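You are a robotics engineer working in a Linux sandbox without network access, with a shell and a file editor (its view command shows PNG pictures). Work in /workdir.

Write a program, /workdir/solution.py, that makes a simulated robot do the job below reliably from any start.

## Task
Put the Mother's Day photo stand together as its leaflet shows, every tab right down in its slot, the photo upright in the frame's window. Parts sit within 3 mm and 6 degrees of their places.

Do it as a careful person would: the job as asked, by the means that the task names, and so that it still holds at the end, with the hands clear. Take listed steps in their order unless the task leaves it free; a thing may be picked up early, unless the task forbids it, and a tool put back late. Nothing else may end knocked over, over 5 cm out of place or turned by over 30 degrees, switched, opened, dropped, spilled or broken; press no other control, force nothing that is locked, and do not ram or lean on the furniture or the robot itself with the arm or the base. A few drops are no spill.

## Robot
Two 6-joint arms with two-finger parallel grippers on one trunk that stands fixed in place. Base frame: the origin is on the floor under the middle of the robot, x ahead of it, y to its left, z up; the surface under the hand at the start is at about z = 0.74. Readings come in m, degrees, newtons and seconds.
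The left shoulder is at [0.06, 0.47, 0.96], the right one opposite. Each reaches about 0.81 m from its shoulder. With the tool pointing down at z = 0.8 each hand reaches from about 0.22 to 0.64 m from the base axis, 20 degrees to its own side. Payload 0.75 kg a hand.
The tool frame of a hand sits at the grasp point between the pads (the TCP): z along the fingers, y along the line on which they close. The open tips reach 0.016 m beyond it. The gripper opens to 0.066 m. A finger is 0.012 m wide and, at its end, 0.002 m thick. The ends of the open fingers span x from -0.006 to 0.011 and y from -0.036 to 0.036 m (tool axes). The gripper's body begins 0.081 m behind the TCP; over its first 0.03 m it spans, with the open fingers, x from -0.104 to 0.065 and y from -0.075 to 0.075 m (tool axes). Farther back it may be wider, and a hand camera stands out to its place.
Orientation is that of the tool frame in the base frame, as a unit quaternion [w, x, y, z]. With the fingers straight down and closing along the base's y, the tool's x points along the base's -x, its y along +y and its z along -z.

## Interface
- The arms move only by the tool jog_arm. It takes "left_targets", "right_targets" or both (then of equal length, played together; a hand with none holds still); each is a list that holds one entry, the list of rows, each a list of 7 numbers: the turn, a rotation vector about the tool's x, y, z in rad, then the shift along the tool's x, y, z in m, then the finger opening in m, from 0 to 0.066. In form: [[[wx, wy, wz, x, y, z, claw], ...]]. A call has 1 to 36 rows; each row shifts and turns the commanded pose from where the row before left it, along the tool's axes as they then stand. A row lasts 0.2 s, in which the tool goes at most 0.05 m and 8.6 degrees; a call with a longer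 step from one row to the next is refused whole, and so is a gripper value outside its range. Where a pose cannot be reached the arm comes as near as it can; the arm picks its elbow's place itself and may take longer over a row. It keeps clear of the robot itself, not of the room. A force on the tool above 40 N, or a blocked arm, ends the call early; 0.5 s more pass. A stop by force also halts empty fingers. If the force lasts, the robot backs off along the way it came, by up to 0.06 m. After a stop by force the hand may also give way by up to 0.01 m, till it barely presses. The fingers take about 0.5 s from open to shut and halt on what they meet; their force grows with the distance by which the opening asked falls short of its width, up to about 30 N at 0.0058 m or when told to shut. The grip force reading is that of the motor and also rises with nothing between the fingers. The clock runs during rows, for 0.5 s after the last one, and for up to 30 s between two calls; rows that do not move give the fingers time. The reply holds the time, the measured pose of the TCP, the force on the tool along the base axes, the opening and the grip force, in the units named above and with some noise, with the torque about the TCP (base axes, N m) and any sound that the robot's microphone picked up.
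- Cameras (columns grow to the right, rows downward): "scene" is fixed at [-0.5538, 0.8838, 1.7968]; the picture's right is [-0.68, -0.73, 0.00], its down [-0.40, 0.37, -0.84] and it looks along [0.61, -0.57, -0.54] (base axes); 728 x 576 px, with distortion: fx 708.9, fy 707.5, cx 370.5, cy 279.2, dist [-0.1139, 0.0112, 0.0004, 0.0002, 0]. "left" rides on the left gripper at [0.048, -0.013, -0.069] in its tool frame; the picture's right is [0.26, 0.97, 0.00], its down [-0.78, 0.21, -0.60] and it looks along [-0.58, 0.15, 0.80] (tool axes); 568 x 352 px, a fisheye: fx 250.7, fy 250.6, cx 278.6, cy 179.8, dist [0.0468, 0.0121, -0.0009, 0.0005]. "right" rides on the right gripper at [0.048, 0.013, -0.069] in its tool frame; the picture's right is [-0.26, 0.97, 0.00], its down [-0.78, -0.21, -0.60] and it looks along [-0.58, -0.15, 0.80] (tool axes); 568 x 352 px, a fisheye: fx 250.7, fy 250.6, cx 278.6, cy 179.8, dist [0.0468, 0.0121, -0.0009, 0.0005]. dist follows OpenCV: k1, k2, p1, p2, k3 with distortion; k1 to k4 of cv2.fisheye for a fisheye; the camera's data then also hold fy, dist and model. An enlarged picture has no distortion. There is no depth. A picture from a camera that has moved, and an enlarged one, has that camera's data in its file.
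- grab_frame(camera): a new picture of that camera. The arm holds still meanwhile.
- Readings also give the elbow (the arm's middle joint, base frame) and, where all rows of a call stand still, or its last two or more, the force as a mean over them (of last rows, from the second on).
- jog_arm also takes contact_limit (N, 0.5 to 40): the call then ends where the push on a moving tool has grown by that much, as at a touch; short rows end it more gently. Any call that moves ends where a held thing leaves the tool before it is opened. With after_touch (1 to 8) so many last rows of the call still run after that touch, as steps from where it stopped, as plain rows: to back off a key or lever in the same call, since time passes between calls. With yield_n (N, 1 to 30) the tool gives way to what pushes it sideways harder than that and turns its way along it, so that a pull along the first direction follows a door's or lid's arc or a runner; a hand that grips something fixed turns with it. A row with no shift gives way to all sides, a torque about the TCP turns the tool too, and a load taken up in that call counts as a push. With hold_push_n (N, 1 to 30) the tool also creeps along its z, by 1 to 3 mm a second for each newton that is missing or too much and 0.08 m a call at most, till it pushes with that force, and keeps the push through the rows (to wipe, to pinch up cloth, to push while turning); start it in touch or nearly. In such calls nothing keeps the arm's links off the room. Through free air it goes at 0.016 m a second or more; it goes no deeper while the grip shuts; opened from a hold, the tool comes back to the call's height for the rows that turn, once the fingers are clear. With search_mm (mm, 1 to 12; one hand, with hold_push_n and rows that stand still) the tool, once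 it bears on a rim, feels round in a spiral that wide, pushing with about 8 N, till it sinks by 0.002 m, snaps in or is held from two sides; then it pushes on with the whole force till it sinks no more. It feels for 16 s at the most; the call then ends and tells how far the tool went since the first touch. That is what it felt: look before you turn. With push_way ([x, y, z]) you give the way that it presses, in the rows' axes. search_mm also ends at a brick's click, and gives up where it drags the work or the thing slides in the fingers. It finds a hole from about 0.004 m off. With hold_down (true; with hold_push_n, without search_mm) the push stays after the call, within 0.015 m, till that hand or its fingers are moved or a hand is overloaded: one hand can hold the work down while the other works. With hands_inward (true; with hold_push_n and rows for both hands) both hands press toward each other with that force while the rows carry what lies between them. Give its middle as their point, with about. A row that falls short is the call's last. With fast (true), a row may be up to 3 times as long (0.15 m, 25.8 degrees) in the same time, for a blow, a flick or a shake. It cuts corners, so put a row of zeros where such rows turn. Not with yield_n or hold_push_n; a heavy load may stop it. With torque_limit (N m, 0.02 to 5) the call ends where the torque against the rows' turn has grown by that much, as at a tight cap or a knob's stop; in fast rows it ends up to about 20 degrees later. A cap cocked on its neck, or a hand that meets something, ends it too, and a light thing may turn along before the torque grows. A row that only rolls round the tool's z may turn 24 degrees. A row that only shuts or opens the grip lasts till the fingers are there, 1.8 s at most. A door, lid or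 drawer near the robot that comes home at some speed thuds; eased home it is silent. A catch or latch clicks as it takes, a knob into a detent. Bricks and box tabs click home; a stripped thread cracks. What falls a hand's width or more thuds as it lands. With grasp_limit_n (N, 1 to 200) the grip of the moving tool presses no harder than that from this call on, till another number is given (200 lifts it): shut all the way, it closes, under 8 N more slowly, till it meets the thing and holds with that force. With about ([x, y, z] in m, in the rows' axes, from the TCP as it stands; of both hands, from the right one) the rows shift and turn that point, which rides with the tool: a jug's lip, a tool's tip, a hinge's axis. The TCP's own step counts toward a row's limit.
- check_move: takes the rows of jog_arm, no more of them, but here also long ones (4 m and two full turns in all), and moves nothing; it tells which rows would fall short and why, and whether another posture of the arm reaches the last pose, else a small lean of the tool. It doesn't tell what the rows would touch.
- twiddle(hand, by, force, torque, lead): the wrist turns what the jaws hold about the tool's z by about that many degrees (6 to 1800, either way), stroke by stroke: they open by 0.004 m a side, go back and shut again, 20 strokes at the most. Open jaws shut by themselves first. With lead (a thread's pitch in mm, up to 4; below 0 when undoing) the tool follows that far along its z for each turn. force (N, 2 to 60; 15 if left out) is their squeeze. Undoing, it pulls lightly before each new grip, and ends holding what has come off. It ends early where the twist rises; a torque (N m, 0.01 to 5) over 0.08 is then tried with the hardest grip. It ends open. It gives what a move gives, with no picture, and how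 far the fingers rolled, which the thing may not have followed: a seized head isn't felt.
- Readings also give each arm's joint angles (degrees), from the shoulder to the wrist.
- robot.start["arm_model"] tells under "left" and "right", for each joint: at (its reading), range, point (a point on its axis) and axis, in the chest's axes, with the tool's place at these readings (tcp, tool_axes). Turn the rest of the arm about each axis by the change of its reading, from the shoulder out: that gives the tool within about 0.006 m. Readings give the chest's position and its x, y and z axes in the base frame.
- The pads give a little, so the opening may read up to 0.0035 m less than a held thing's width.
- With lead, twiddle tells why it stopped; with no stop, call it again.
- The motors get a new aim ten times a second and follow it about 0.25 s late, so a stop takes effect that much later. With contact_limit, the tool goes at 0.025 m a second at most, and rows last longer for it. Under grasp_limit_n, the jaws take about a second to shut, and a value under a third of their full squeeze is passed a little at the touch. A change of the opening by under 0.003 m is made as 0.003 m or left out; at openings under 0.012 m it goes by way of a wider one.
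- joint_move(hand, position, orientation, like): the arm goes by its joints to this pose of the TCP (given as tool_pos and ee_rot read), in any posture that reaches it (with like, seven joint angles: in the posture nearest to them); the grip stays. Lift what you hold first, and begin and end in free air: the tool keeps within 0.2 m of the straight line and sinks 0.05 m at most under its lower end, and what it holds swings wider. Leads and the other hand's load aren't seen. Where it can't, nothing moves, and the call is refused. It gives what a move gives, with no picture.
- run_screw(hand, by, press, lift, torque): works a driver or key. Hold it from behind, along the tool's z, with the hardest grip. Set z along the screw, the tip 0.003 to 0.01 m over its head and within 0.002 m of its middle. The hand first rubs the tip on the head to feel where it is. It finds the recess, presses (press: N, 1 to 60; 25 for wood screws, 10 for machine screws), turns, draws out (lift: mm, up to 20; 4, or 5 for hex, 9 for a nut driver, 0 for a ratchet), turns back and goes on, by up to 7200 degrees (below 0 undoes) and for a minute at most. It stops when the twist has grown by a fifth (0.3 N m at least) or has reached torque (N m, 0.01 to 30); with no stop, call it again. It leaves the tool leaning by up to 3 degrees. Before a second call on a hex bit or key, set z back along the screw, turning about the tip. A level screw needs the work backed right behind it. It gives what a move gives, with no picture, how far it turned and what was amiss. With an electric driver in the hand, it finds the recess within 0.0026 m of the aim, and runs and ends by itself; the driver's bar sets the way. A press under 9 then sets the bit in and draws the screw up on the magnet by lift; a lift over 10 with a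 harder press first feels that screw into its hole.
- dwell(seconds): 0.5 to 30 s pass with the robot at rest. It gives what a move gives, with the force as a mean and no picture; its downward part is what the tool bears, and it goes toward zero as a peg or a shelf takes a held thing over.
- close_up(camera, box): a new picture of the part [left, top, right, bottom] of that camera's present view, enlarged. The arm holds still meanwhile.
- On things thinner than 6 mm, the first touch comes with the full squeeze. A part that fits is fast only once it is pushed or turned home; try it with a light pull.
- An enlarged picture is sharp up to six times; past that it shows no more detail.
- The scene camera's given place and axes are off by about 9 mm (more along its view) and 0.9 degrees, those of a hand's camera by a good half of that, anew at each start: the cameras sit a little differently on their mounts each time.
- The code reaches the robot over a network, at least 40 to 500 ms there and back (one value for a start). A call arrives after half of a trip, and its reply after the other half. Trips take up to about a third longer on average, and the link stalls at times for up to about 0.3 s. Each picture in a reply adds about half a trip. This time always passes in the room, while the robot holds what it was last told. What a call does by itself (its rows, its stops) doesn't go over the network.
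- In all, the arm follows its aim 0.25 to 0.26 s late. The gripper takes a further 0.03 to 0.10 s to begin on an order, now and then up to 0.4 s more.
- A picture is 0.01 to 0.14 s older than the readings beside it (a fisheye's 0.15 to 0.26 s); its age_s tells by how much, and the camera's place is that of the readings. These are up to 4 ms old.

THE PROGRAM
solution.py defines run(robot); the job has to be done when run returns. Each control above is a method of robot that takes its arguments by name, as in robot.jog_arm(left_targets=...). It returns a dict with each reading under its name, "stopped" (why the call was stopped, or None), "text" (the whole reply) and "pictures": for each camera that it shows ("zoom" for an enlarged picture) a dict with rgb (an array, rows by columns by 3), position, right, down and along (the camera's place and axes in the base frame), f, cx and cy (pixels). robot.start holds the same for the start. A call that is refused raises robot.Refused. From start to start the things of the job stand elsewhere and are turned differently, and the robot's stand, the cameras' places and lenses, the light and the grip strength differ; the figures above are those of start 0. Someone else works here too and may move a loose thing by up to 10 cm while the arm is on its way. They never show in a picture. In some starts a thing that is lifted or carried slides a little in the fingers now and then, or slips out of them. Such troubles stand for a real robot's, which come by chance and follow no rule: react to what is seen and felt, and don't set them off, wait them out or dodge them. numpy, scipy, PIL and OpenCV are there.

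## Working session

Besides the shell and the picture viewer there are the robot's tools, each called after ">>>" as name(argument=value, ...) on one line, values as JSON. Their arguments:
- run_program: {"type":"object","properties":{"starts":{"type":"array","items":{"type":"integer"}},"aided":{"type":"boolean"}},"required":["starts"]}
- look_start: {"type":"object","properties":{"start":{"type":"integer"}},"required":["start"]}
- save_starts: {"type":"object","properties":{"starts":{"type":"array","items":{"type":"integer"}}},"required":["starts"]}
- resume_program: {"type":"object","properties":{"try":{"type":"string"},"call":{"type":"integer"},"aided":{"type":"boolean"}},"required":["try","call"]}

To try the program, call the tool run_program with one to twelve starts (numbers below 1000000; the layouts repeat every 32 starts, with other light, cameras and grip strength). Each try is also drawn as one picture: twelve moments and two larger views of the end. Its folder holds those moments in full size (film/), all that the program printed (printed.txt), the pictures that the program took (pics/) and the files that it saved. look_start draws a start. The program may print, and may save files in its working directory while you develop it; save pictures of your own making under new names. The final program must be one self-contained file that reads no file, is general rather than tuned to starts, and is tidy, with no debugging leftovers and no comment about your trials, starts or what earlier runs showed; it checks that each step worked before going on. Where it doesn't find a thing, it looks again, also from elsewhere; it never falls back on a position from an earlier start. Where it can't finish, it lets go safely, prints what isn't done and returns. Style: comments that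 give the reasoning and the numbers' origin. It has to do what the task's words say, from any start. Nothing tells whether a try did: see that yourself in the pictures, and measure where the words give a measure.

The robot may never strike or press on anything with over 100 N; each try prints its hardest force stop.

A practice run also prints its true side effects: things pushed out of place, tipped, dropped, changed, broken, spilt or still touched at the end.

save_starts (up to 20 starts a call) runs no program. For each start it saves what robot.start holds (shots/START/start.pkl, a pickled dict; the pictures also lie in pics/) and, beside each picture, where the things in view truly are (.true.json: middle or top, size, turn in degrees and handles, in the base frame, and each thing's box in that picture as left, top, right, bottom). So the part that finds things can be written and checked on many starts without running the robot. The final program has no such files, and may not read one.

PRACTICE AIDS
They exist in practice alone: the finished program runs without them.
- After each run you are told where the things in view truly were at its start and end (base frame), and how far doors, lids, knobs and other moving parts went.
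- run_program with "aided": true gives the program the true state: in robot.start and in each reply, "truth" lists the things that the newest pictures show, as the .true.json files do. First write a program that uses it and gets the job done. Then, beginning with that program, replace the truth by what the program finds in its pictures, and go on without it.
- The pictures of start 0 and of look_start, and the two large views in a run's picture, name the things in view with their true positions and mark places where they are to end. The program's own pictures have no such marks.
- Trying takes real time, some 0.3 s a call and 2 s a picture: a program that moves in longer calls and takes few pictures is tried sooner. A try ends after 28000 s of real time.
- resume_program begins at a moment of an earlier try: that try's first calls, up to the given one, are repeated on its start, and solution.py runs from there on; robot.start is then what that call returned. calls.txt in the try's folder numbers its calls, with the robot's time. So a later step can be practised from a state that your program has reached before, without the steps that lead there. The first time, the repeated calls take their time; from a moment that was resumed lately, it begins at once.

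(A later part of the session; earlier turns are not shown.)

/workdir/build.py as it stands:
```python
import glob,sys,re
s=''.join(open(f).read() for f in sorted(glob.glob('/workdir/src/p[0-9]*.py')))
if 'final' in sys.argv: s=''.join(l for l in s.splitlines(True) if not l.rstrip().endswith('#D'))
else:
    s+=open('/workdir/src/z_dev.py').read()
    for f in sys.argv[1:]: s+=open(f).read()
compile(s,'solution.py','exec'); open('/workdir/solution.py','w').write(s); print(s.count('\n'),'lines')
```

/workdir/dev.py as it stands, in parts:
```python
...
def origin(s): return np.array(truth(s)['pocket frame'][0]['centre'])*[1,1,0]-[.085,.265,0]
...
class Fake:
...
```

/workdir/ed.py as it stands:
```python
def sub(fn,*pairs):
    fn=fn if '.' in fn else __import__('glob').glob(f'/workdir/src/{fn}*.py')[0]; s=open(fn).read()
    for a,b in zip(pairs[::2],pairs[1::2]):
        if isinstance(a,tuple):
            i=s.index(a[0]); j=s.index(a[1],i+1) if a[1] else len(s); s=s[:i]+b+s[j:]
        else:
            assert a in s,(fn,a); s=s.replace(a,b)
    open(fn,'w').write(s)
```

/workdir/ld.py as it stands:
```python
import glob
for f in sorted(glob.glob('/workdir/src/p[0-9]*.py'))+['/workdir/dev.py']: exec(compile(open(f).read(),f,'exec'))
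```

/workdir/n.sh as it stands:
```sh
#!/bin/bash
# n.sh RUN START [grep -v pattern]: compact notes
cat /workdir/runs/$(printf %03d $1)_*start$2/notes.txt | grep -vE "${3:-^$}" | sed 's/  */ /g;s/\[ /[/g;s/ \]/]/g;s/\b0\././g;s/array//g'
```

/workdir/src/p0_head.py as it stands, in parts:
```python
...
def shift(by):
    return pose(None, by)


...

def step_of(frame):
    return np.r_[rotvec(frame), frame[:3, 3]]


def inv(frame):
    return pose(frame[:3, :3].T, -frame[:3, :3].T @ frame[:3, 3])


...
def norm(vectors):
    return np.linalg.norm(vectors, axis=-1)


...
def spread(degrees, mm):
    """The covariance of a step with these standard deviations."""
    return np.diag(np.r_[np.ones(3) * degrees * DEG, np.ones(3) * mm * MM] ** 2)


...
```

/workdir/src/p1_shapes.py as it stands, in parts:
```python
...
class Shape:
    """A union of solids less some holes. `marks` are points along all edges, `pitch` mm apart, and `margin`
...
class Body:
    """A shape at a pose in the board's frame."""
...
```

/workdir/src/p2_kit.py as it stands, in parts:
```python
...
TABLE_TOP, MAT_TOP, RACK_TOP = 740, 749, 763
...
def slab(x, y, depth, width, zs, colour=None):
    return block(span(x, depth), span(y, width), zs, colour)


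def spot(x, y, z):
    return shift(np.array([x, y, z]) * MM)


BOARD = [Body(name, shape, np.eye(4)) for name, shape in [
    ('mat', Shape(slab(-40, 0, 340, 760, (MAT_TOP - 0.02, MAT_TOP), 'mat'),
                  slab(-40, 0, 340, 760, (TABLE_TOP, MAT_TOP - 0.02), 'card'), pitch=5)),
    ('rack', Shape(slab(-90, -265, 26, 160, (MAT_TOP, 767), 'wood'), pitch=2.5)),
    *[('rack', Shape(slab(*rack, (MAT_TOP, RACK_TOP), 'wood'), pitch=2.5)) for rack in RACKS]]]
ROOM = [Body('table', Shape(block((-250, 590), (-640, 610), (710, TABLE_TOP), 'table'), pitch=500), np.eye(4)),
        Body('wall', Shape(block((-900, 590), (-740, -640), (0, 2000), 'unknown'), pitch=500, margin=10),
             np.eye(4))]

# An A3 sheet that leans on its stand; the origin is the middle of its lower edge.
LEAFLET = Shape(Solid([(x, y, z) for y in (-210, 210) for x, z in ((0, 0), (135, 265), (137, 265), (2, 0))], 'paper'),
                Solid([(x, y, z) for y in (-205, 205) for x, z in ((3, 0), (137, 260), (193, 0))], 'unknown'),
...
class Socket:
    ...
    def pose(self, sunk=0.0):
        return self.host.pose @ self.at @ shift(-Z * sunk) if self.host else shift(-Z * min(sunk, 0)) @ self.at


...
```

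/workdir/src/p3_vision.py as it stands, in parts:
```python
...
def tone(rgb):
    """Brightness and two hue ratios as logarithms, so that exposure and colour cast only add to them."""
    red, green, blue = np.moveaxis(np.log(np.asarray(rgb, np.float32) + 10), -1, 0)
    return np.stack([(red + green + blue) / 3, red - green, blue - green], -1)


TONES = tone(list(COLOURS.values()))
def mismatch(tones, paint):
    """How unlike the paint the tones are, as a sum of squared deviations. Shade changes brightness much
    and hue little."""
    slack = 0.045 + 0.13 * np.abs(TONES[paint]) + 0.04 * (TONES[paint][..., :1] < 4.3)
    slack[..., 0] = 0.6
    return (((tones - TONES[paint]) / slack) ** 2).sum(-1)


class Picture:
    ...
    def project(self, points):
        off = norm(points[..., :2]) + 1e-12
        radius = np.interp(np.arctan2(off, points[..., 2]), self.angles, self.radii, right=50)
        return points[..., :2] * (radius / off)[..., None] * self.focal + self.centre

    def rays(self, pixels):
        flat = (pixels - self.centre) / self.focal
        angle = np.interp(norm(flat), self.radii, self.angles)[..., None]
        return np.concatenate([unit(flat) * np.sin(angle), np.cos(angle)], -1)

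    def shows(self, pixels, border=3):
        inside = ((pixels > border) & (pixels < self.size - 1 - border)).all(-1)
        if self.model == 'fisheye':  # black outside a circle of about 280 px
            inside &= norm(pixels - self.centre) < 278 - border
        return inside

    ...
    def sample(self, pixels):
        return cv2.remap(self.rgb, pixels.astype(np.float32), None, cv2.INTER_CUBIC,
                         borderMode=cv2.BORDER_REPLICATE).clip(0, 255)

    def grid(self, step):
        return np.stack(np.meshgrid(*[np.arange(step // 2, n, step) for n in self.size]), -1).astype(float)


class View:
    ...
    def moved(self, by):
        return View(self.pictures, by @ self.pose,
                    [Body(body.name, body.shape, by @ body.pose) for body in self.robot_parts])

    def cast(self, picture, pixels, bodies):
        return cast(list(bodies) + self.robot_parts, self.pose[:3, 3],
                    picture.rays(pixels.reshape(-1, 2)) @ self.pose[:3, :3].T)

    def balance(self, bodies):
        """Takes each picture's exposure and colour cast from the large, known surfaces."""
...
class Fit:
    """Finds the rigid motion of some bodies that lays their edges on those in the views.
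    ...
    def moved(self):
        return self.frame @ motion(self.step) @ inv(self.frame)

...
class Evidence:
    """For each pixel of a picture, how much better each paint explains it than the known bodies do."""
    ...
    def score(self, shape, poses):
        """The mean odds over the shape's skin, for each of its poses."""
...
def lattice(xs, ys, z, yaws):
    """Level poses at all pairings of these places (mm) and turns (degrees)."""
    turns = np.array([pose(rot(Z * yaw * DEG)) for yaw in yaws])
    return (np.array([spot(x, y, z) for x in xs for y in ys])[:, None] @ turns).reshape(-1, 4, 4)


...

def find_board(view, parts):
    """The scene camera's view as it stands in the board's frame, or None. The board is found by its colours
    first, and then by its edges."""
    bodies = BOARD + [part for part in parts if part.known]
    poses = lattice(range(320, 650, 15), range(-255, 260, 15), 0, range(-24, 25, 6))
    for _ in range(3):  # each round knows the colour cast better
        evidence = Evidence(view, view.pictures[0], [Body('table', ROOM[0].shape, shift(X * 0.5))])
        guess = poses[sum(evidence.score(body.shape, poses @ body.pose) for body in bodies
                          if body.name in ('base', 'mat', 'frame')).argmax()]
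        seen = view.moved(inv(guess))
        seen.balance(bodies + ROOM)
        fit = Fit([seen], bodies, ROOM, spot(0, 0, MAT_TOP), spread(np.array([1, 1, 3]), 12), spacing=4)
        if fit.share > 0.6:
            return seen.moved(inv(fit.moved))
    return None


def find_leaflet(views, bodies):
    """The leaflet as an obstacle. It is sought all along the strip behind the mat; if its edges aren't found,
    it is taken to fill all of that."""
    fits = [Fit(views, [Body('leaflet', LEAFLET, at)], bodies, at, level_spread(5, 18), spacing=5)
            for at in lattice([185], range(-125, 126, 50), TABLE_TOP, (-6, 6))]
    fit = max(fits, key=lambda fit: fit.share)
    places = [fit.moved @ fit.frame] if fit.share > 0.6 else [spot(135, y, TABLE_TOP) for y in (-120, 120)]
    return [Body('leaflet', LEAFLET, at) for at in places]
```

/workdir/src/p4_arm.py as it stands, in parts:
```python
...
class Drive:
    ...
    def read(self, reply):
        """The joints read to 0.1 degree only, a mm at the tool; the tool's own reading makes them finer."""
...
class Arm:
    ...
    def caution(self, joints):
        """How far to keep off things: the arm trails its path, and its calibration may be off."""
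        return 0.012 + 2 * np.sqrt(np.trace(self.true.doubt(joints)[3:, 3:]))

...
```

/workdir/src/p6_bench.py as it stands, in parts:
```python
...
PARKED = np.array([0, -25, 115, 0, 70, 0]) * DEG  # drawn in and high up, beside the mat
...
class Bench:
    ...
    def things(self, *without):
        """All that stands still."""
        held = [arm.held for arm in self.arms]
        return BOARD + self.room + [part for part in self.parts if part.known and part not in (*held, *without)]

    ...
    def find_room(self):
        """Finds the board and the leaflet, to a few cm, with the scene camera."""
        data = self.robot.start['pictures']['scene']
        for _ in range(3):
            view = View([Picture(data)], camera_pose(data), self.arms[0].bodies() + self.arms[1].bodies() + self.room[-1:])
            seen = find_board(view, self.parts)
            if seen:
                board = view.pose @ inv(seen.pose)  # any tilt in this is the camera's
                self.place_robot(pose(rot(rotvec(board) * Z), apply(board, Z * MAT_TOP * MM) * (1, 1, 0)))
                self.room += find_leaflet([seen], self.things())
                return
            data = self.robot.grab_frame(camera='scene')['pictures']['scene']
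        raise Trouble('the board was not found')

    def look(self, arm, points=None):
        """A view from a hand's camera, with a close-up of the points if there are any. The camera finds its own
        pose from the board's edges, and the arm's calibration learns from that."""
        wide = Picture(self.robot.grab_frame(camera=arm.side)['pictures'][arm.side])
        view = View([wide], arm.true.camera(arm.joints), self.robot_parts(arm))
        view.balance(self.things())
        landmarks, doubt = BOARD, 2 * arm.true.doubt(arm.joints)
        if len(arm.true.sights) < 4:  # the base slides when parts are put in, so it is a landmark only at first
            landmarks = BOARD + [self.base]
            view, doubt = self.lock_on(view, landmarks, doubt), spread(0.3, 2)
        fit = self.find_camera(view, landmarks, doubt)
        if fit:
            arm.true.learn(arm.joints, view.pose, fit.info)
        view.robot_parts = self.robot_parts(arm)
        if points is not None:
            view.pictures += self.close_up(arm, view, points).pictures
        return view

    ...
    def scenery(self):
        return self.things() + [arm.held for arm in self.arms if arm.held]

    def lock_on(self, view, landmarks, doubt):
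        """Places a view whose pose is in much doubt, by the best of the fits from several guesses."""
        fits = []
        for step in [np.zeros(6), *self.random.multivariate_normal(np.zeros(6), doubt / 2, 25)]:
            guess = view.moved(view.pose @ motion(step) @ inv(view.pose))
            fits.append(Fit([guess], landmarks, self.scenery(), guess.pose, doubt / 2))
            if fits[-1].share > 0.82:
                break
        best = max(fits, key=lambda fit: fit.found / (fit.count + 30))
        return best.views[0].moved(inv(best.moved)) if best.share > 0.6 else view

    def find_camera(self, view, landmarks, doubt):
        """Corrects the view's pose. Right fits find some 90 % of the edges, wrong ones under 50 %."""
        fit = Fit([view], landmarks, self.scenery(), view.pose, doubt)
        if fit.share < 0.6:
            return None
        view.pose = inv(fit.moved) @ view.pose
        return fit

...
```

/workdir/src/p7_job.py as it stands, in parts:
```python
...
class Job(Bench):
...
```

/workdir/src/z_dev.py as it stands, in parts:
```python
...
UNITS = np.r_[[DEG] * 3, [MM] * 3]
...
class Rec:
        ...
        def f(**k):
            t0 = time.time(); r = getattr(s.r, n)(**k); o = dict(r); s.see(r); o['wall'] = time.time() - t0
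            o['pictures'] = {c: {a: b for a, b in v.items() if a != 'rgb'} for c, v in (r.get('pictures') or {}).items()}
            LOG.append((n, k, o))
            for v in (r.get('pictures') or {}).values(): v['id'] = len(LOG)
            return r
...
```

View /workdir/view/a.png

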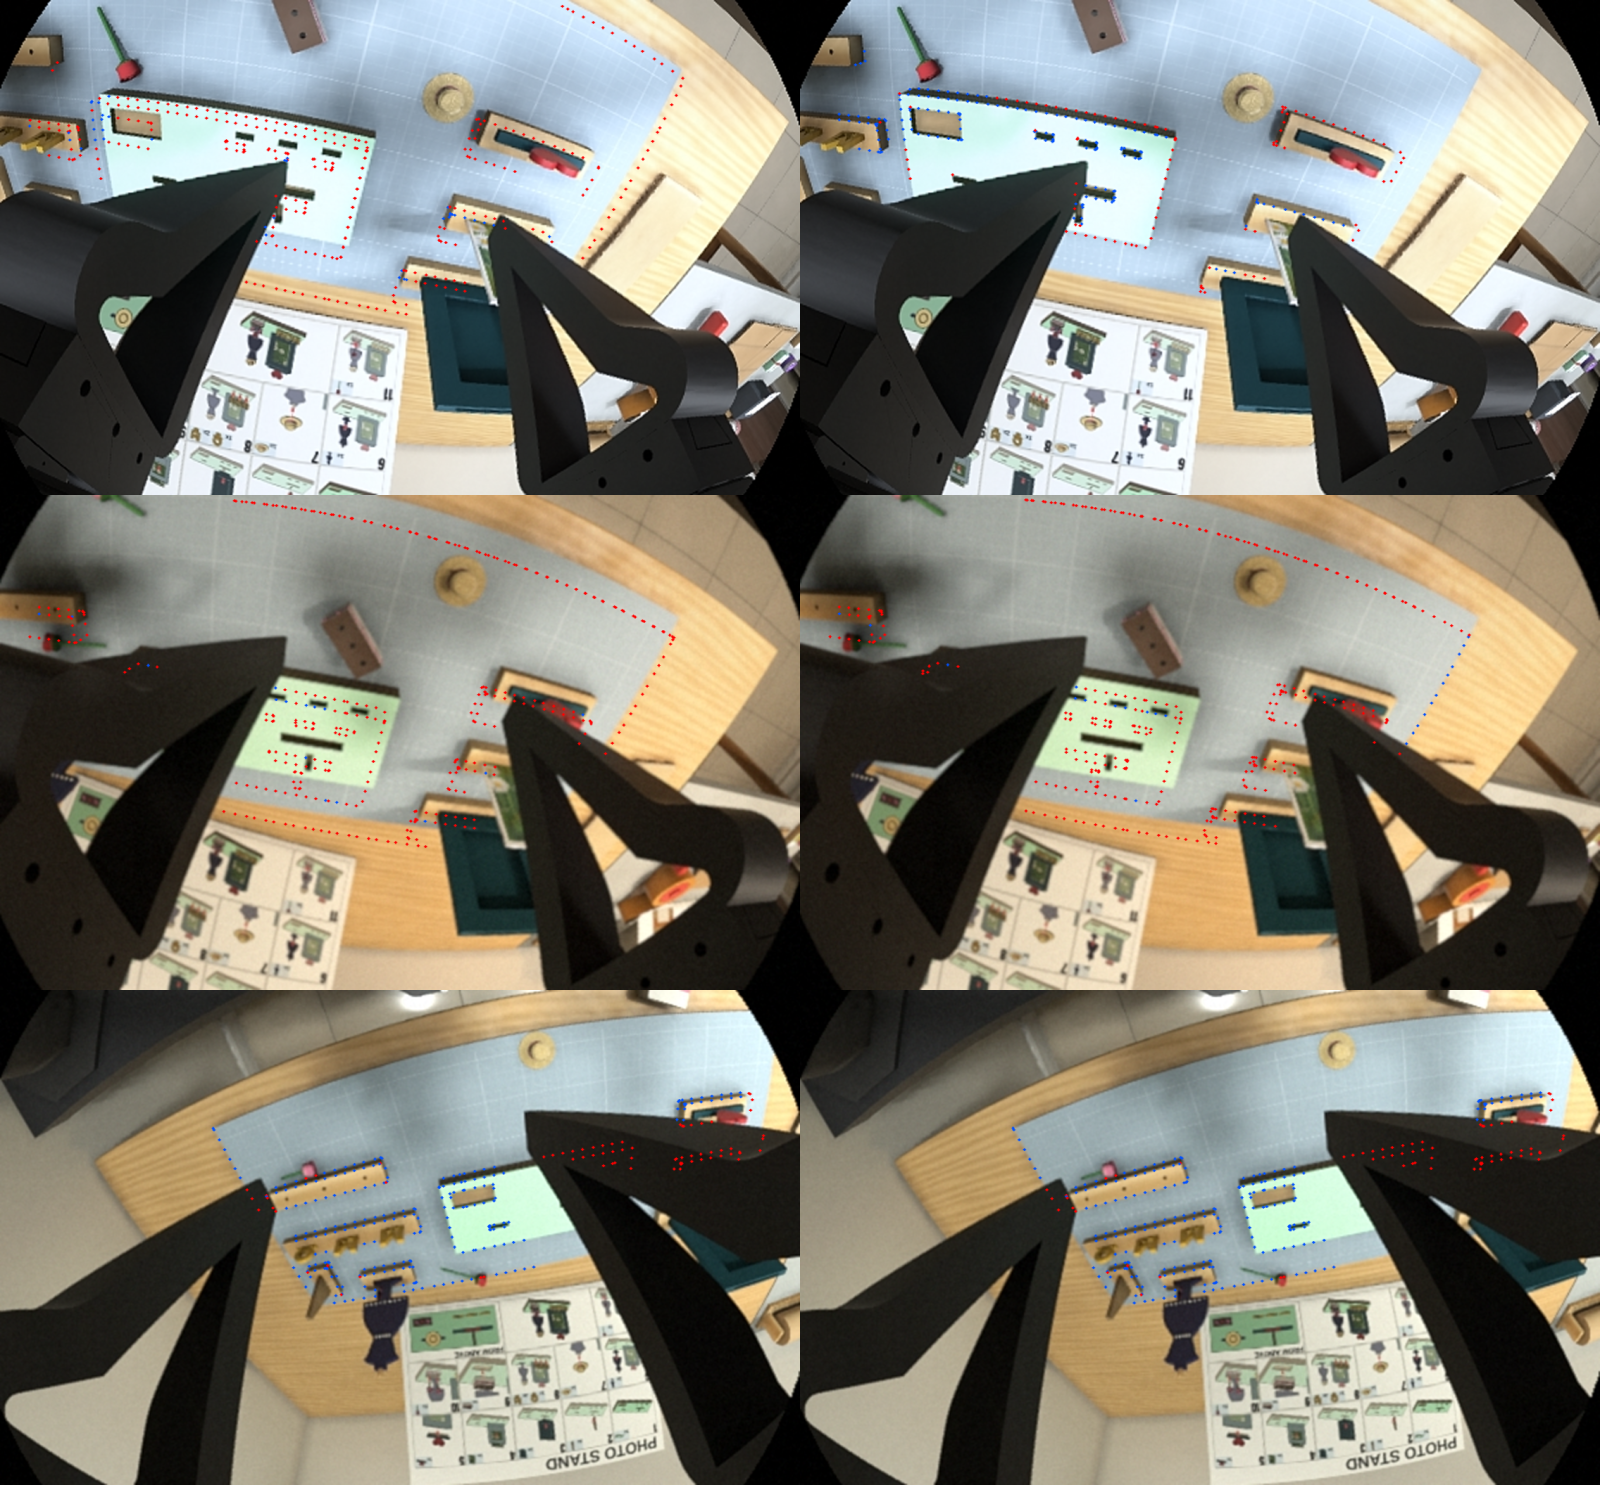

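```bash
cd /workdir && python3 - <<'E'
from ed import sub
sub('p0','def step_of(','''def motions(steps):
    """The same for many steps."""
    out = np.tile(np.eye(4), (len(steps), 1, 1))
    out[:, :3, :3], out[:, :3, 3] = Rotation.from_rotvec(steps[:, :3]).as_matrix(), steps[:, 3:]
    return out


def step_of(''')
sub('p3',('def find_board(','def find_leaflet'),'''def climb(score, poses, about, doubt):
    """Keeps the best of some poses, scatters new ones round them by turns about a point, and so on, ever closer."""
    random = np.random.default_rng(0)
    for shrink in np.geomspace(1, 0.15, 8):
        best = poses[np.argsort(-score(poses))[:12]]
        steps = random.normal(size=(len(best) * 25, 6)) * np.sqrt(np.diag(doubt)) * shrink
        poses = np.r_[best, best.repeat(25, 0) @ shift(about) @ motions(steps) @ shift(-about)]
    return poses[score(poses).argmax()]


def find_board(view, base, scenery, poses):
    """Places a view whose pose is in much doubt, or gives None. Starting from these poses of the board in the
    view's frame, the board is found by its colours first, and then by its edges."""
    picture, middle = view.pictures[0], spot(0, 0, MAT_TOP)
    marked = [body for body in scenery if body.name in ('base', 'mat', 'rack', 'frame')]
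    for _ in range(3):  # each round knows the colour cast better
        evidence = Evidence(view, picture, [BACKDROP])
        guess = climb(lambda poses: sum(evidence.score(body.shape, poses @ body.pose) * norm(body.high - body.low)
                                        for body in marked), poses, middle[:3, 3], spread(np.array([1, 1, 2]), 7))
        seen = view.moved(inv(guess))
        seen.balance(scenery)
        for doubt in spread(1.5, 7), spread(0.8, 2):
            fit = Fit([seen], BOARD + [base], scenery, middle, doubt, spacing=4)
            seen = seen.moved(inv(fit.moved))
        if fit.share > 0.6:
            return seen
    return None


''')
sub('p2',"             np.eye(4))]\n\n","             np.eye(4))]\nBACKDROP = Body('table', Shape(slab(0, 0, 4000, 4000, (600, 650), 'table'), pitch=5000), np.eye(4))\n\n")
sub('p6',('    def lock_on(self','    def find_camera'),'',
"""            landmarks = BOARD + [self.base]
            view, doubt = self.lock_on(view, landmarks, doubt), spread(0.3, 2)
""","""            poses = view.pose @ motions(self.random.multivariate_normal(np.zeros(6), doubt, 3000)) @ inv(view.pose)
            view = find_board(view, self.base, self.things(), poses) or view
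            landmarks, doubt = BOARD + [self.base], spread(0.3, 2)
""",
"seen = find_board(view, self.parts)","seen = find_board(view, self.base, BOARD + ROOM + [part for part in self.parts if part.known],\n                              lattice(range(320, 650, 15), range(-255, 260, 15), 0, range(-24, 25, 6)))")
E
cat > a.py <<'E'
exec(open('/workdir/ld.py').read())
import sys
def note(*a): pass
for s in map(int,sys.argv[1:]):
    r=Fake(s); r.grab_frame=lambda camera: r.start; j=Job(r); j.find_room(); out=[]; t0=time.time()
    e=step_of(j.room[2].pose@shift(origin(s)))/UNITS
    for a in j.arms:
        v=j.look(a); f=Fit([v],BOARD+[j.base],j.scenery(),v.pose,spread(.1,.5)); out.append((len(a.true.sights),round(float(f.share),2),f.count,round(a.caution(PARKED)*1000)))
    if min(o[1] for o in out)<.84 or time.time()-t0>3 or len(j.room)!=4 or np.abs(e).max()>40: print(s,e,len(j.room),out,round(time.time()-t0,1))
print(round(time.time()-t0,1))
E
export OMP_NUM_THREADS=1; python3 a.py $(seq 0 15) & python3 a.py $(seq 16 31); wait; python3 build.py
```

```text
16 [  0.     0.    -1.17 -12.84 -13.57   0.  ] 4 [(0, 0.2, 242, 93), (0, 0.2, 202, 93)] 8.1
17 [ 0.    0.   -0.39 -6.75 -0.61  0.  ] 4 [(1, 0.9, 254, 38), (1, 0.95, 270, 27)] 8.1
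18 [  0.     0.    -0.67 -12.91  11.58   0.  ] 4 [(1, 0.89, 407, 36), (0, 0.06, 270, 93)] 8.3
19 [  0.     0.    -0.27 -38.59   6.65   0.  ] 4 [(0, 0.11, 297, 93), (0, 0.07, 239, 93)] 8.1
20 [ 0.    0.    0.09 -1.46 36.68  0.  ] 4 [(0, 0.08, 265, 93), (0, 0.22, 333, 93)] 8.1
21 [ 0.    0.   -0.63  3.92 -3.96  0.  ] 4 [(0, 0.06, 352, 93), (0, 0.19, 267, 93)] 8.3
22 [ 0.    0.   -0.2  -8.45 12.17  0.  ] 4 [(1, 0.9, 249, 39), (0, 0.04, 337, 93)] 5.9
23 [  0.     0.    -1.2    2.73 -14.39   0.  ] 4 [(0, 0.18, 351, 93), (0, 0.04, 211, 93)] 9.3
24 [ 0.    0.    0.5   3.86 14.79  0.  ] 4 [(1, 0.95, 311, 36), (0, 0.01, 289, 93)] 5.8
25 [  0.     0.    -0.69 -12.15  18.25   0.  ] 4 [(0, 0.03, 390, 93), (0, 0.05, 334, 93)] 9.1
26 [ 0.    0.   -0.92 28.63 -0.73  0.  ] 4 [(0, 0.15, 370, 93), (0, 0.07, 288, 93)] 8.8
27 [ 0.    0.   -0.37 -0.72 -3.17  0.  ] 4 [(1, 0.9, 283, 37), (0, 0.07, 261, 93)] 6.1
28 [ 0.    0.    0.96 12.38 24.68  0.  ] 4 [(0, 0.07, 349, 93), (0, 0.05, 319, 93)] 8.5
29 [ 0.    0.    0.42 13.24 -6.17  0.  ] 4 [(1, 0.92, 245, 37), (1, 0.68, 371, 34)] 3.2
30 [ 0.    0.    0.25 12.1  12.91  0.  ] 4 [(1, 0.87, 259, 40), (1, 0.8, 349, 27)] 8.6
31 [ 0.    0.   -0.07 15.59 -9.6   0.  ] 4 [(0, 0.32, 358, 93), (1, 0.7, 347, 31)] 8.4
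8.4
0 [ 0.    0.    0.66  8.87 13.02  0.  ] 4 [(0, 0.07, 372, 93), (0, 0.12, 335, 93)] 8.1
1 [  0.     0.     0.06 -14.9   15.29   0.  ] 4 [(0, 0.07, 237, 93), (0, 0.09, 346, 93)] 8.1
2 [ 0.    0.    0.05 -3.53 -1.61  0.  ] 4 [(0, 0.12, 274, 93), (1, 0.63, 326, 32)] 8.3
3 [  0.     0.    -0.42 -36.59  -0.04   0.  ] 4 [(1, 0.9, 270, 39), (0, 0.03, 319, 93)] 5.6
4 [ 0.    0.   -0.13 14.78 14.91  0.  ] 4 [(0, 0.17, 335, 93), (0, 0.29, 340, 93)] 8.0
5 [  0.     0.    -0.51 -17.45  18.91   0.  ] 4 [(1, 0.94, 247, 37), (0, 0.08, 344, 93)] 5.4
6 [  0.     0.    -0.18 -19.87  -5.63   0.  ] 4 [(0, 0.09, 401, 93), (0, 0.15, 308, 93)] 8.3
7 [ 0.    0.   -1.01 -0.59  4.63  0.  ] 4 [(0, 0.08, 393, 93), (0, 0.07, 267, 93)] 8.1
8 [ 0.    0.    0.66 21.35  4.99  0.  ] 4 [(0, 0.05, 350, 93), (0, 0.1, 334, 93)] 9.1
9 [ 0.    0.    0.61 12.2  10.28  0.  ] 4 [(1, 0.83, 259, 37), (0, 0.16, 327, 93)] 8.9
10 [  0.     0.    -0.65 -47.62  16.46   0.  ] 4 [(0, 0.1, 372, 93), (0, 0.04, 355, 93)] 8.8
11 [ 0.    0.    0.03 -2.37 -1.12  0.  ] 4 [(0, 0.13, 356, 93), (0, 0.08, 329, 93)] 8.6
12 [  0.     0.     0.37 -12.14  -8.03   0.  ] 4 [(0, 0.19, 209, 93), (0, 0.06, 198, 93)] 8.6
13 [  0.     0.    -0.57  -4.51 -12.65   0.  ] 4 [(0, 0.07, 305, 93), (0, 0.09, 331, 93)] 8.5
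14 [ 0.    0.    0.71 -3.25  8.4   0.  ] 4 [(1, 0.67, 341, 40), (1, 0.95, 357, 25)] 8.8
15 [ 0.    0.   -0.04  5.56 10.86  0.  ] 4 [(0, 0.16, 334, 93), (0, 0.05, 338, 93)] 8.7
8.7
1624 lines
```

```bash
cd /workdir && python3 - <<'E'
from ed import sub
sub('p3',('def find_board(','def find_leaflet'),'''def find_board(view, parts):
    """The scene camera's view as it stands in the board's frame, or None. The board is found by its colours
    first, and then by its edges."""
    bodies = BOARD + [part for part in parts if part.known]
    poses = lattice(range(320, 650, 15), range(-255, 260, 15), 0, range(-24, 25, 6))
    for _ in range(3):  # each round knows the colour cast better
        evidence = Evidence(view, view.pictures[0], [Body('table', ROOM[0].shape, shift(X * 0.5))])
        guess = poses[sum(evidence.score(body.shape, poses @ body.pose) for body in bodies
                          if body.name in ('base', 'mat', 'frame')).argmax()]
        seen = view.moved(inv(guess))
        seen.balance(bodies + ROOM)
        fit = Fit([seen], bodies, ROOM, spot(0, 0, MAT_TOP), spread(np.array([1, 1, 3]), 12), spacing=4)
        if fit.share > 0.6:
            return seen.moved(inv(fit.moved))
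    return None


def lock_on(view, bodies, doubt):
    """Roughly places a view whose pose is in too much doubt to go by edges: it lays the patches of colour that the
    bodies should show on those in the picture."""
    picture = view.pictures[0]
    pixels = picture.grid(4)
    depth, paint, _, owner = view.cast(picture, pixels, bodies)
    free = picture.shows(pixels) & (owner < len(bodies)).reshape(pixels.shape[:2])
    tones = tone(picture.sample(pixels)) - picture.tint
    liking = np.array([1 / (1 + mismatch(tones, index) / 3) for index in range(len(TONES))])
    liking = (liking - 0.4) * free
    chosen = np.concatenate([some[::len(some) // 150 + 1] for some in
                             (np.flatnonzero(paint == index) for index in range(1, len(TONES)))])
    points = picture.rays(pixels.reshape(-1, 2)[chosen]) * depth[chosen, None]

    def score(poses):
        seen = picture.project(points @ poses[:, :3, :3].transpose(0, 2, 1) + poses[:, None, :3, 3])
        column, row = (seen.clip(0, picture.size - 1) // 4).astype(int).transpose(2, 0, 1)
        return liking[paint[chosen], row, column].sum(1) / (free[row, column].sum(1) + 50)

    guesses = motions(np.random.default_rng(0).multivariate_normal(np.zeros(6), doubt, 2000))
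    best = climb(score, guesses, np.median(points, 0), spread(2, 7))
    return view.moved(view.pose @ inv(best) @ inv(view.pose))


''')
sub('p2',"BACKDROP = Body('table', Shape(slab(0, 0, 4000, 4000, (600, 650), 'table'), pitch=5000), np.eye(4))\n","")
sub('p6',('        landmarks, doubt = BOARD, 2','        if fit:'),'''        doubt = 2 * arm.true.doubt(arm.joints)
        if len(arm.true.sights) < 4:  # the base slides when parts are put in, so it is a landmark only at first
            view = lock_on(view, self.things(), doubt)
            for doubt in spread(2, 10), spread(0.7, 4):
                fit = self.find_camera(view, BOARD + [self.base], doubt)
        else:
            fit = self.find_camera(view, BOARD, doubt)
''',
"seen = find_board(view, self.base, BOARD + ROOM + [part for part in self.parts if part.known],\n                              lattice(range(320, 650, 15), range(-255, 260, 15), 0, range(-24, 25, 6)))","seen = find_board(view, self.parts)")
E
export OMP_NUM_THREADS=1; python3 a.py $(seq 0 15) & python3 a.py $(seq 16 31); wait; python3 build.py
```

```text
27 [ 0.    0.   -0.38 -0.72 -3.23  0.  ] 4 [(1, 0.89, 283, 37), (1, 0.75, 296, 37)] 1.6
1.7
10 [  0.     0.    -1.12 -41.8    6.85   0.  ] 4 [(1, 0.93, 360, 36), (1, 0.92, 223, 26)] 1.9
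1.7
1645 lines
```

```bash
cd /workdir && python3 - <<'E'
from ed import sub
sub('p4',"return 0.012 + 2 * np.sqrt(np.trace(self.true.doubt(joints)[3:, 3:]))","return min(0.012 + 2 * np.sqrt(np.trace(self.true.doubt(joints)[3:, 3:])), 0.05)")
E
python3 build.py
```

```text
1645 lines
```

>>> run_program(starts=[0,2,7,14,20,30], aided=true)

```text
start 0: the program ran to its end; ended at 420 s after 183 calls; force stops 0; side effects: stand strut is still touched; picture: runs/018_start0/film.png
truly, at the start (base frame, m): pocket frame middle [0.587, 0.259, 0.831], turned -90.0 degrees; mounted photo middle [0.504, 0.259, 0.81], turned -90.0 degrees; heart crest middle [0.417, 0.259, 0.779], turned -90.0 degrees; sloping strut middle [0.571, -0.341, 0.799], turned -90.0 degrees; navy dress form middle [0.587, -0.241, 0.84], turned -90.0 degrees; little sun hat middle [0.399, -0.004, 0.757], turned -91.0 degrees; letter m middle [0.497, -0.206, 0.772], turned -90.0 degrees; letter o middle [0.497, -0.336, 0.773], turned -90.0 degrees; letter m middle [0.497, -0.271, 0.772], turned -90.0 degrees; matchbox planter middle [0.342, -0.16, 0.763], turned 150.0 degrees; short paper rose middle [0.538, -0.162, 0.758], turned 113.0 degrees; short paper rose middle [0.363, -0.051, 0.758], turned 59.0 degrees; tall paper rose middle [0.376, -0.331, 0.755], turned -25.0 degrees; photo stand project board middle [0.462, -0.006, 0.753], turned -90.0 degrees; slotted base middle [0.502, -0.006, 0.759], turned -90.0 degrees
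truly, at the end (base frame, m): pocket frame middle [0.587, 0.259, 0.831], turned -90.0 degrees; mounted photo middle [0.504, 0.259, 0.81], turned -90.0 degrees; heart crest middle [0.417, 0.259, 0.779], turned -90.0 degrees; sloping strut middle [0.534, 0.051, 0.831], turned -91.0 degrees; navy dress form middle [0.587, -0.241, 0.84], turned -90.0 degrees; little sun hat middle [0.399, -0.004, 0.757], turned -91.0 degrees; letter m middle [0.497, -0.206, 0.772], turned -90.0 degrees; letter o middle [0.497, -0.336, 0.773], turned -90.0 degrees; letter m middle [0.497, -0.271, 0.772], turned -90.0 degrees; matchbox planter middle [0.342, -0.16, 0.763], turned 150.0 degrees; short paper rose middle [0.538, -0.162, 0.758], turned 113.0 degrees; short paper rose middle [0.363, -0.051, 0.758], turned 59.0 degrees; tall paper rose middle [0.376, -0.331, 0.755], turned -25.0 degrees; slotted base middle [0.503, -0.005, 0.759], turned -90.0 degrees; photo stand project board middle [0.462, -0.006, 0.753], turned -90.0 degrees; photo stand leaflet middle [0.789, -0.055, 0.873], turned -84.0 degrees
y", line 1548, in put
    raise Trouble(f'the {part.name} does not go in')
<run_path>.Trouble: the strut does not go in

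183 calls 408 s, cpu 18

start 2: the program ran to its end; ended at 469 s after 188 calls; force stops 0; side effects: stand strut is still touched; picture: runs/018_start2/film.png
truly, at the start (base frame, m): pocket frame middle [0.587, 0.259, 0.831], turned -90.0 degrees; mounted photo middle [0.504, 0.259, 0.81], turned -90.0 degrees; heart crest middle [0.417, 0.259, 0.779], turned -90.0 degrees; sloping strut middle [0.571, -0.341, 0.799], turned -90.0 degrees; navy dress form middle [0.587, -0.241, 0.84], turned -90.0 degrees; little sun hat middle [0.398, -0.17, 0.757], turned 166.0 degrees; letter m middle [0.497, -0.206, 0.772], turned -90.0 degrees; letter o middle [0.497, -0.336, 0.773], turned -90.0 degrees; letter m middle [0.497, -0.271, 0.772], turned -90.0 degrees; matchbox planter middle [0.364, 0.192, 0.763], turned -125.0 degrees; short paper rose middle [0.277, -0.035, 0.749], turned 4.0 degrees; short paper rose middle [0.582, -0.374, 0.758], turned -82.0 degrees; tall paper rose middle [0.395, -0.071, 0.755], turned 171.0 degrees; slotted base middle [0.502, -0.006, 0.759], turned -90.0 degrees; photo stand project board middle [0.462, -0.006, 0.753], turned -90.0 degrees; photo stand leaflet middle [0.776, 0.064, 0.873], turned -87.0 degrees
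truly, at the end (base frame, m): pocket frame middle [0.587, 0.259, 0.831], turned -90.0 degrees; mounted photo middle [0.504, 0.259, 0.81], turned -90.0 degrees; heart crest middle [0.417, 0.259, 0.779], turned -90.0 degrees; sloping strut middle [0.533, 0.051, 0.83], turned -91.0 degrees; navy dress form middle [0.587, -0.241, 0.84], turned -90.0 degrees; little sun hat middle [0.398, -0.17, 0.757], turned 166.0 degrees; letter m middle [0.497, -0.206, 0.772], turned -90.0 degrees; letter o middle [0.497, -0.336, 0.773], turned -90.0 degrees; letter m middle [0.497, -0.271, 0.772], turned -90.0 degrees; matchbox planter middle [0.364, 0.192, 0.763], turned -125.0 degrees; short paper rose middle [0.582, -0.374, 0.758], turned -82.0 degrees; tall paper rose middle [0.395, -0.071, 0.755], turned 171.0 degrees; slotted base middle [0.503, -0.006, 0.759], turned -90.0 degrees; photo stand project board middle [0.462, -0.006, 0.753], turned -90.0 degrees; photo stand leaflet middle [0.776, 0.064, 0.873], turned -87.0 degrees; cardboard base middle [0.635, 0.486, 0.745], turned 73.0 degrees
y", line 1548, in put
    raise Trouble(f'the {part.name} does not go in')
<run_path>.Trouble: the strut does not go in

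188 calls 473 s, cpu 18

start 7: the program ran to its end; ended at 1141 s after 465 calls; force stops 0; side effects: stand rose0 broken; stand rose0 is still touched; picture: runs/018_start7/film.png
truly, at the start (base frame, m): pocket frame middle [0.537, 0.209, 0.831], turned -90.0 degrees; mounted photo middle [0.454, 0.209, 0.81], turned -90.0 degrees; heart crest middle [0.367, 0.209, 0.779], turned -90.0 degrees; sloping strut middle [0.521, -0.391, 0.799], turned -90.0 degrees; navy dress form middle [0.537, -0.291, 0.84], turned -90.0 degrees; little sun hat middle [0.335, -0.196, 0.757], turned -158.0 degrees; letter m middle [0.447, -0.256, 0.772], turned -90.0 degrees; letter o middle [0.447, -0.386, 0.773], turned -90.0 degrees; letter m middle [0.447, -0.321, 0.772], turned -90.0 degrees; matchbox planter middle [0.289, -0.118, 0.763], turned 47.0 degrees; short paper rose middle [0.337, -0.43, 0.758], turned -89.0 degrees; short paper rose middle [0.312, -0.287, 0.758], turned 121.0 degrees; tall paper rose middle [0.319, -0.34, 0.755], turned -31.0 degrees; photo stand project board middle [0.412, -0.056, 0.753], turned -90.0 degrees; slotted base middle [0.452, -0.056, 0.759], turned -90.0 degrees
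truly, at the end (base frame, m): pocket frame middle [0.467, 0.006, 0.838], turned -91.0 degrees; mounted photo middle [0.467, 0.005, 0.845], turned -91.0 degrees; heart crest middle [0.467, 0.007, 0.935], turned -91.0 degrees; navy dress form middle [0.478, -0.109, 0.847], turned -91.0 degrees; little sun hat middle [0.424, -0.153, 0.773], turned 104.0 degrees; letter m middle [0.423, -0.029, 0.779], turned -91.0 degrees; letter o middle [0.423, 0.008, 0.779], turned -91.0 degrees; letter m middle [0.424, 0.045, 0.779], turned -91.0 degrees; matchbox planter middle [0.425, -0.133, 0.787], turned -91.0 degrees; short paper rose middle [0.341, -0.43, 0.758], turned -92.0 degrees; short paper rose middle [0.324, -0.279, 0.758], turned 121.0 degrees; tall paper rose middle [0.32, -0.339, 0.756], turned -31.0 degrees; photo stand project board middle [0.412, -0.056, 0.753], turned -90.0 degrees; cardboard base middle [0.606, 0.465, 0.745], turned 90.0 degrees; slotted base middle [0.458, -0.049, 0.759], turned -91.0 degrees
ouble(f'the {part.name} is not between the fingers')
<run_path>.Trouble: the left short rose is not between the fingers

465 calls 1408 s, cpu 37

start 14: the program ran to its end; ended at 930 s after 405 calls; force stops 0; side effects: stand hat is still touched; picture: runs/018_start14/film.png
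truly, at the start (base frame, m): pocket frame middle [0.537, 0.159, 0.831], turned -90.0 degrees; mounted photo middle [0.454, 0.159, 0.81], turned -90.0 degrees; heart crest middle [0.367, 0.159, 0.779], turned -90.0 degrees; sloping strut middle [0.521, -0.441, 0.799], turned -90.0 degrees; navy dress form middle [0.537, -0.341, 0.84], turned -90.0 degrees; little sun hat middle [0.353, 0.069, 0.757], turned 122.0 degrees; letter m middle [0.447, -0.306, 0.772], turned -90.0 degrees; letter o middle [0.447, -0.436, 0.773], turned -90.0 degrees; letter m middle [0.447, -0.371, 0.772], turned -90.0 degrees; matchbox planter middle [0.314, -0.059, 0.763], turned 31.0 degrees; short paper rose middle [0.571, -0.371, 0.758], turned 162.0 degrees; short paper rose middle [0.521, -0.478, 0.758], turned 96.0 degrees; tall paper rose middle [0.354, -0.222, 0.755], turned 124.0 degrees; slotted base middle [0.452, -0.106, 0.759], turned -90.0 degrees; photo stand project board middle [0.412, -0.106, 0.753], turned -90.0 degrees; photo stand leaflet middle [0.738, -0.09, 0.873], turned -91.0 degrees
truly, at the end (base frame, m): pocket frame middle [0.462, -0.052, 0.838], turned -90.0 degrees; mounted photo middle [0.461, -0.053, 0.845], turned -90.0 degrees; heart crest middle [0.462, -0.052, 0.935], turned -90.0 degrees; sloping strut middle [0.487, -0.052, 0.805], turned -90.0 degrees; navy dress form middle [0.476, -0.167, 0.847], turned -90.0 degrees; little sun hat middle [0.472, -0.164, 0.956], turned 132.0 degrees; letter m middle [0.447, -0.306, 0.772], turned -90.0 degrees; letter o middle [0.447, -0.436, 0.773], turned -90.0 degrees; letter m middle [0.447, -0.371, 0.772], turned -90.0 degrees; matchbox planter middle [0.314, -0.059, 0.763], turned 31.0 degrees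; short paper rose middle [0.575, -0.36, 0.758], turned 162.0 degrees; short paper rose middle [0.54, -0.477, 0.758], turned 96.0 degrees; tall paper rose middle [0.353, -0.223, 0.755], turned 124.0 degrees; slotted base middle [0.454, -0.107, 0.759], turned -90.0 degrees; photo stand project board middle [0.412, -0.106, 0.753], turned -90.0 degrees; photo stand leaflet middle [0.738, -0.09, 0.873], turned -91.0 degrees
.py", line 1548, in put
    raise Trouble(f'the {part.name} does not go in')
<run_path>.Trouble: the hat does not go in

405 calls 1169 s, cpu 30

start 20: the program ran to its end; ended at 1068 s after 459 calls; force stops 0; side effects: stand planter is still touched; picture: runs/018_start20/film.png
truly, at the start (base frame, m): pocket frame middle [0.587, 0.159, 0.831], turned -90.0 degrees; mounted photo middle [0.504, 0.159, 0.81], turned -90.0 degrees; heart crest middle [0.417, 0.159, 0.779], turned -90.0 degrees; sloping strut middle [0.571, -0.441, 0.799], turned -90.0 degrees; navy dress form middle [0.587, -0.341, 0.84], turned -90.0 degrees; little sun hat middle [0.346, 0.053, 0.757], turned 50.0 degrees; letter m middle [0.497, -0.306, 0.772], turned -90.0 degrees; letter o middle [0.497, -0.436, 0.773], turned -90.0 degrees; letter m middle [0.497, -0.371, 0.772], turned -90.0 degrees; matchbox planter middle [0.311, -0.176, 0.763], turned 119.0 degrees; short paper rose middle [0.6, -0.254, 0.758], turned -109.0 degrees; short paper rose middle [0.543, -0.363, 0.758], turned 168.0 degrees; tall paper rose middle [0.322, -0.442, 0.755], turned -116.0 degrees; photo stand project board middle [0.462, -0.106, 0.753], turned -90.0 degrees; slotted base middle [0.502, -0.106, 0.759], turned -90.0 degrees; photo stand leaflet middle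 [0.777, -0.09, 0.873], turned -97.0 degrees
truly, at the end (base frame, m): pocket frame middle [0.513, -0.047, 0.838], turned -90.0 degrees; mounted photo middle [0.514, -0.048, 0.845], turned -90.0 degrees; heart crest middle [0.514, -0.047, 0.935], turned -90.0 degrees; sloping strut middle [0.539, -0.048, 0.805], turned -90.0 degrees; navy dress form middle [0.527, -0.162, 0.847], turned -90.0 degrees; little sun hat middle [0.527, -0.162, 0.935], turned 19.0 degrees; letter m middle [0.471, -0.084, 0.779], turned -89.0 degrees; letter o middle [0.471, -0.046, 0.779], turned -90.0 degrees; letter m middle [0.47, -0.009, 0.779], turned -90.0 degrees; matchbox planter middle [0.476, -0.192, 0.793], turned 89.0 degrees; short paper rose middle [0.6, -0.254, 0.758], turned -109.0 degrees; tall paper rose middle [0.322, -0.442, 0.756], turned -116.0 degrees; photo stand project board middle [0.462, -0.106, 0.753], turned -90.0 degrees; slotted base middle [0.506, -0.102, 0.759], turned -90.0 degrees; photo stand leaflet middle [0.777, -0.09, 0.873], turned -97.0 degrees
, line 1548, in put
    raise Trouble(f'the {part.name} does not go in')
<run_path>.Trouble: the planter does not go in

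459 calls 1167 s, cpu 36

start 30: the program ran to its end; ended at 988 s after 424 calls; force stops 0; side effects: stand rose0 broken; stand rose0 is still touched; picture: runs/018_start30/film.png
truly, at the start (base frame, m): pocket frame middle [0.587, 0.209, 0.831], turned -90.0 degrees; mounted photo middle [0.504, 0.209, 0.81], turned -90.0 degrees; heart crest middle [0.417, 0.209, 0.779], turned -90.0 degrees; sloping strut middle [0.571, -0.391, 0.799], turned -90.0 degrees; navy dress form middle [0.587, -0.291, 0.84], turned -90.0 degrees; little sun hat middle [0.326, -0.077, 0.757], turned 109.0 degrees; letter m middle [0.497, -0.256, 0.772], turned -90.0 degrees; letter o middle [0.497, -0.386, 0.773], turned -90.0 degrees; letter m middle [0.497, -0.321, 0.772], turned -90.0 degrees; matchbox planter middle [0.4, 0.0, 0.763], turned -148.0 degrees; short paper rose middle [0.433, -0.225, 0.758], turned 64.0 degrees; short paper rose middle [0.384, -0.282, 0.758], turned -27.0 degrees; tall paper rose middle [0.447, -0.316, 0.755], turned 36.0 degrees; photo stand project board middle [0.462, -0.056, 0.753], turned -90.0 degrees; slotted base middle [0.502, -0.056, 0.759], turned -90.0 degrees
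truly, at the end (base frame, m): pocket frame middle [0.515, 0.005, 0.838], turned -90.0 degrees; mounted photo middle [0.515, 0.005, 0.845], turned -90.0 degrees; heart crest middle [0.515, 0.007, 0.935], turned -90.0 degrees; sloping strut middle [0.541, 0.005, 0.805], turned -89.0 degrees; navy dress form middle [0.529, -0.11, 0.847], turned -90.0 degrees; little sun hat middle [0.53, -0.109, 0.935], turned 35.0 degrees; letter m middle [0.472, -0.031, 0.779], turned -90.0 degrees; letter o middle [0.473, 0.006, 0.779], turned -90.0 degrees; letter m middle [0.472, 0.043, 0.779], turned -89.0 degrees; matchbox planter middle [0.477, -0.136, 0.777], turned -90.0 degrees; short paper rose middle [0.446, -0.231, 0.758], turned 61.0 degrees; short paper rose middle [0.377, -0.295, 0.758], turned -27.0 degrees; tall paper rose middle [0.447, -0.315, 0.755], turned 36.0 degrees; photo stand project board middle [0.462, -0.056, 0.753], turned -90.0 degrees; slotted base middle [0.508, -0.05, 0.759], turned -90.0 degrees; cardboard base middle [0.556, 0.446, 0.745], turned 88.0 degrees
ouble(f'the {part.name} is not between the fingers')
<run_path>.Trouble: the left short rose is not between the fingers

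424 calls 1131 s, cpu 33
```

```bash
cd /workdir; for s in 0 2 7 14 20 30; do echo $s $(grep -h ' IN ' runs/018_start$s/notes.txt | awk '{print $3 ":" $NF}'); done; ./n.sh 18 0 'cam|base' | sed -n '1,46p' | cut -c1-130; for s in 7 30; do ./n.sh 18 $s 'cam|base' | grep -A8 'PLAN left short'; done
```

```text
0
2
7 strut:4 frame:6 photo:2 heart:3 dress:4 hat:2 letter:1 left:2 right:2 planter:7
14 strut:2 frame:10 photo:1 heart:1 dress:6
20 strut:2 frame:1 photo:1 heart:1 dress:6 hat:1 letter:1 left:3 right:1
30 strut:1 frame:2 photo:2 heart:1 dress:5 hat:2 letter:1 left:3 right:1 planter:8
[54] checkpoint 10.46
[54] PLAN strut 2.46 [('right', .0067, ([.87, . , -.5]))]
[57] fit40 strut .82 34 [.17 .08 -.05 .04 .01 .]
[58] pick .70 [-.32 -.38 -.01 -2.31 1.79 -.83]
[59] pick .40 [.12 -.17 .12 .58 -1.11 -.71]
[60] pick 0 [.04 -.03 .06 .35 -.61 -.41]
[61] shut 5.80 6.70 [.11 .46 .09 .98 -.95 .15]
[62] lifted 5.80 [.91 1.42 38.22]
[70] fit46 strut .90 245 [-.19 -.35 .7 1.61 1. -1.03]
[70] seen True [.53 -.67 .62 2.1 2.42 13.54]
[72] near [.08 -1.73 1.35] peck [-.02 -.07 .08 -.95 .98 -.92] [-4.8 -10.1 3.6]
[73] sink [-.09 -.08 .11 -.93 .98 -1.02] [-3.1 -8.4 4.]
[76] fit51 strut .91 180 [-.52 .01 -.01 .14 -.56 .05]
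[76] seen True [-.71 .24 -.16 -1.12 -2.44 12.26]
[78] near [.07 2.17 3.8] peck [.25 -.09 .07 .95 1.31 -.13] [.1 .7 .7]
[81] fit56 strut .86 180 [.49 .36 .27 .71 .04 -.01]
[81] seen True [.83 -.07 .37 .97 1.99 12.2]
[83] near [-1.78 .5 3.32] peck [-.03 -.11 -.01 .51 -.02 -.74] [-3.4 -6.3 2.2]
[84] sink [.07 -.17 -.04 1.02 .43 -.83] [-5.7 -8.6 3.3]
[87] fit61 strut .85 179 [-.75 -.86 .58 .95 -.46 -1.08]
[87] seen True [-.39 -.92 .74 2.08 .82 10.]
[89] near [.28 .38 5.17] peck [.41 -.28 -.19 1.55 .82 1.74] [.9 1.3 1.9]
[92] fit66 strut .87 181 [-.1 -.16 .1 .01 .08 -.13]
[92] seen True [.17 -.2 .03 -.07 .92 10.77]
[94] near [.14 .09 2.74] peck [-.19 . .14 .29 .37 -1.69] [-4.1 -8.5 1.3]
[95] sink [.04 -.14 .12 1.08 .7 -1.8] [-.4 1.8 1.9]
[98] fit71 strut .85 176 [-.03 -.02 -.02 -.26 -.09 .18]
[98] seen True [.16 -.09 -.18 .52 -.28 10.36]
[100] near [-.58 -.7 3.] peck [-.01 .06 .01 -.19 .43 -1.66] [-3.9 -9.1 .9]
[101] sink [-.04 -.53 .3 .04 1.8 -1.98] [1.2 4.1 3.4]
[104] fit76 strut .87 175 [-.01 . -.22 -.67 .68 .14]
[104] seen True [.11 . -.33 -.48 .13 9.48]
[106] near [.25 -.36 4.55] peck [-.07 -.13 -.01 .37 .82 -.59] [-.1 .8 .7]
[107] sink [-.04 -.24 .14 .63 1.42 -1.6] [-4. -7.1 3.6]
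[108] sink [-.15 -.09 .17 1.37 1.93 -1.57] [-5.1 -10.7 3.2]
[111] fit81 strut .87 174 [.18 .18 .22 .75 -.32 -.13]
[111] seen True [.15 .32 .26 .09 -.95 10.25]
[113] near [-.18 .35 4.1] peck [-.22 -.2 .1 .26 -.22 -1.8] [1.7 4.2 1.7]
[114] sink [-.19 -.18 .16 .91 .6 -1.75] [-.4 -1.3 5.1]
[117] fit86 strut .92 179 [.26 .44 -.36 -.52 -.02 .62]
[117] seen True [-.18 .83 -.61 -1.99 -2.32 8.33]
[119] near [.49 -.44 4.61] peck [-.06 -.3 -.07 .96 .25 -.48] [.3 2.5 .9]
[122] fit91 strut .89 174 [.41 .48 -.11 -.19 -.27 .06]
[122] seen True [.15 .92 .11 -2.07 .54 6.59]
[124] near [.12 1.05 4.84] peck [.21 -.18 .09 .18 .85 -.49] [1.3 3. 1.4]
[127] fit96 strut .90 182 [-.19 -.38 -.03 -.43 .85 .15]
[456] PLAN left short rose 1.57 [('right', .02, ([-.87, . , -.5]))]
[461] fit348 left short rose .46 48 [.03 . .46 -.21 .07 -.]
[462] pick .70 [.08 -.24 .1 -1.52 .33 -1.03]
[463] pick .40 [.15 .27 -.23 2.43 .16 -.23]
[464] pick 0 [.13 .22 -.01 3.16 .38 -.1]
[465] shut 9.00 20.00 [.11 -.14 -.19 .96 1.02 .42]
[465] Traceback (most recent call last):
 File "solution.py", line 1641, in run
 try: _run(STATE['robot'])
[414] PLAN left short rose .66 [('right', .02, ([-.87, . , -.5]))]
[420] fit311 left short rose .19 53 [.17 -.08 -2.79 .95 .1 -.]
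[421] pick .70 [-.03 -.04 -.06 .26 -.19 -.35]
[422] pick .40 [-.12 .07 -. .39 .4 .05]
[423] pick 0 [-.11 .08 .13 .32 .75 .03]
[424] shut 8.80 20.00 [.03 -.15 .25 .31 .86 2.59]
[424] Traceback (most recent call last):
 File "solution.py", line 1641, in run
 try: _run(STATE['robot'])
```

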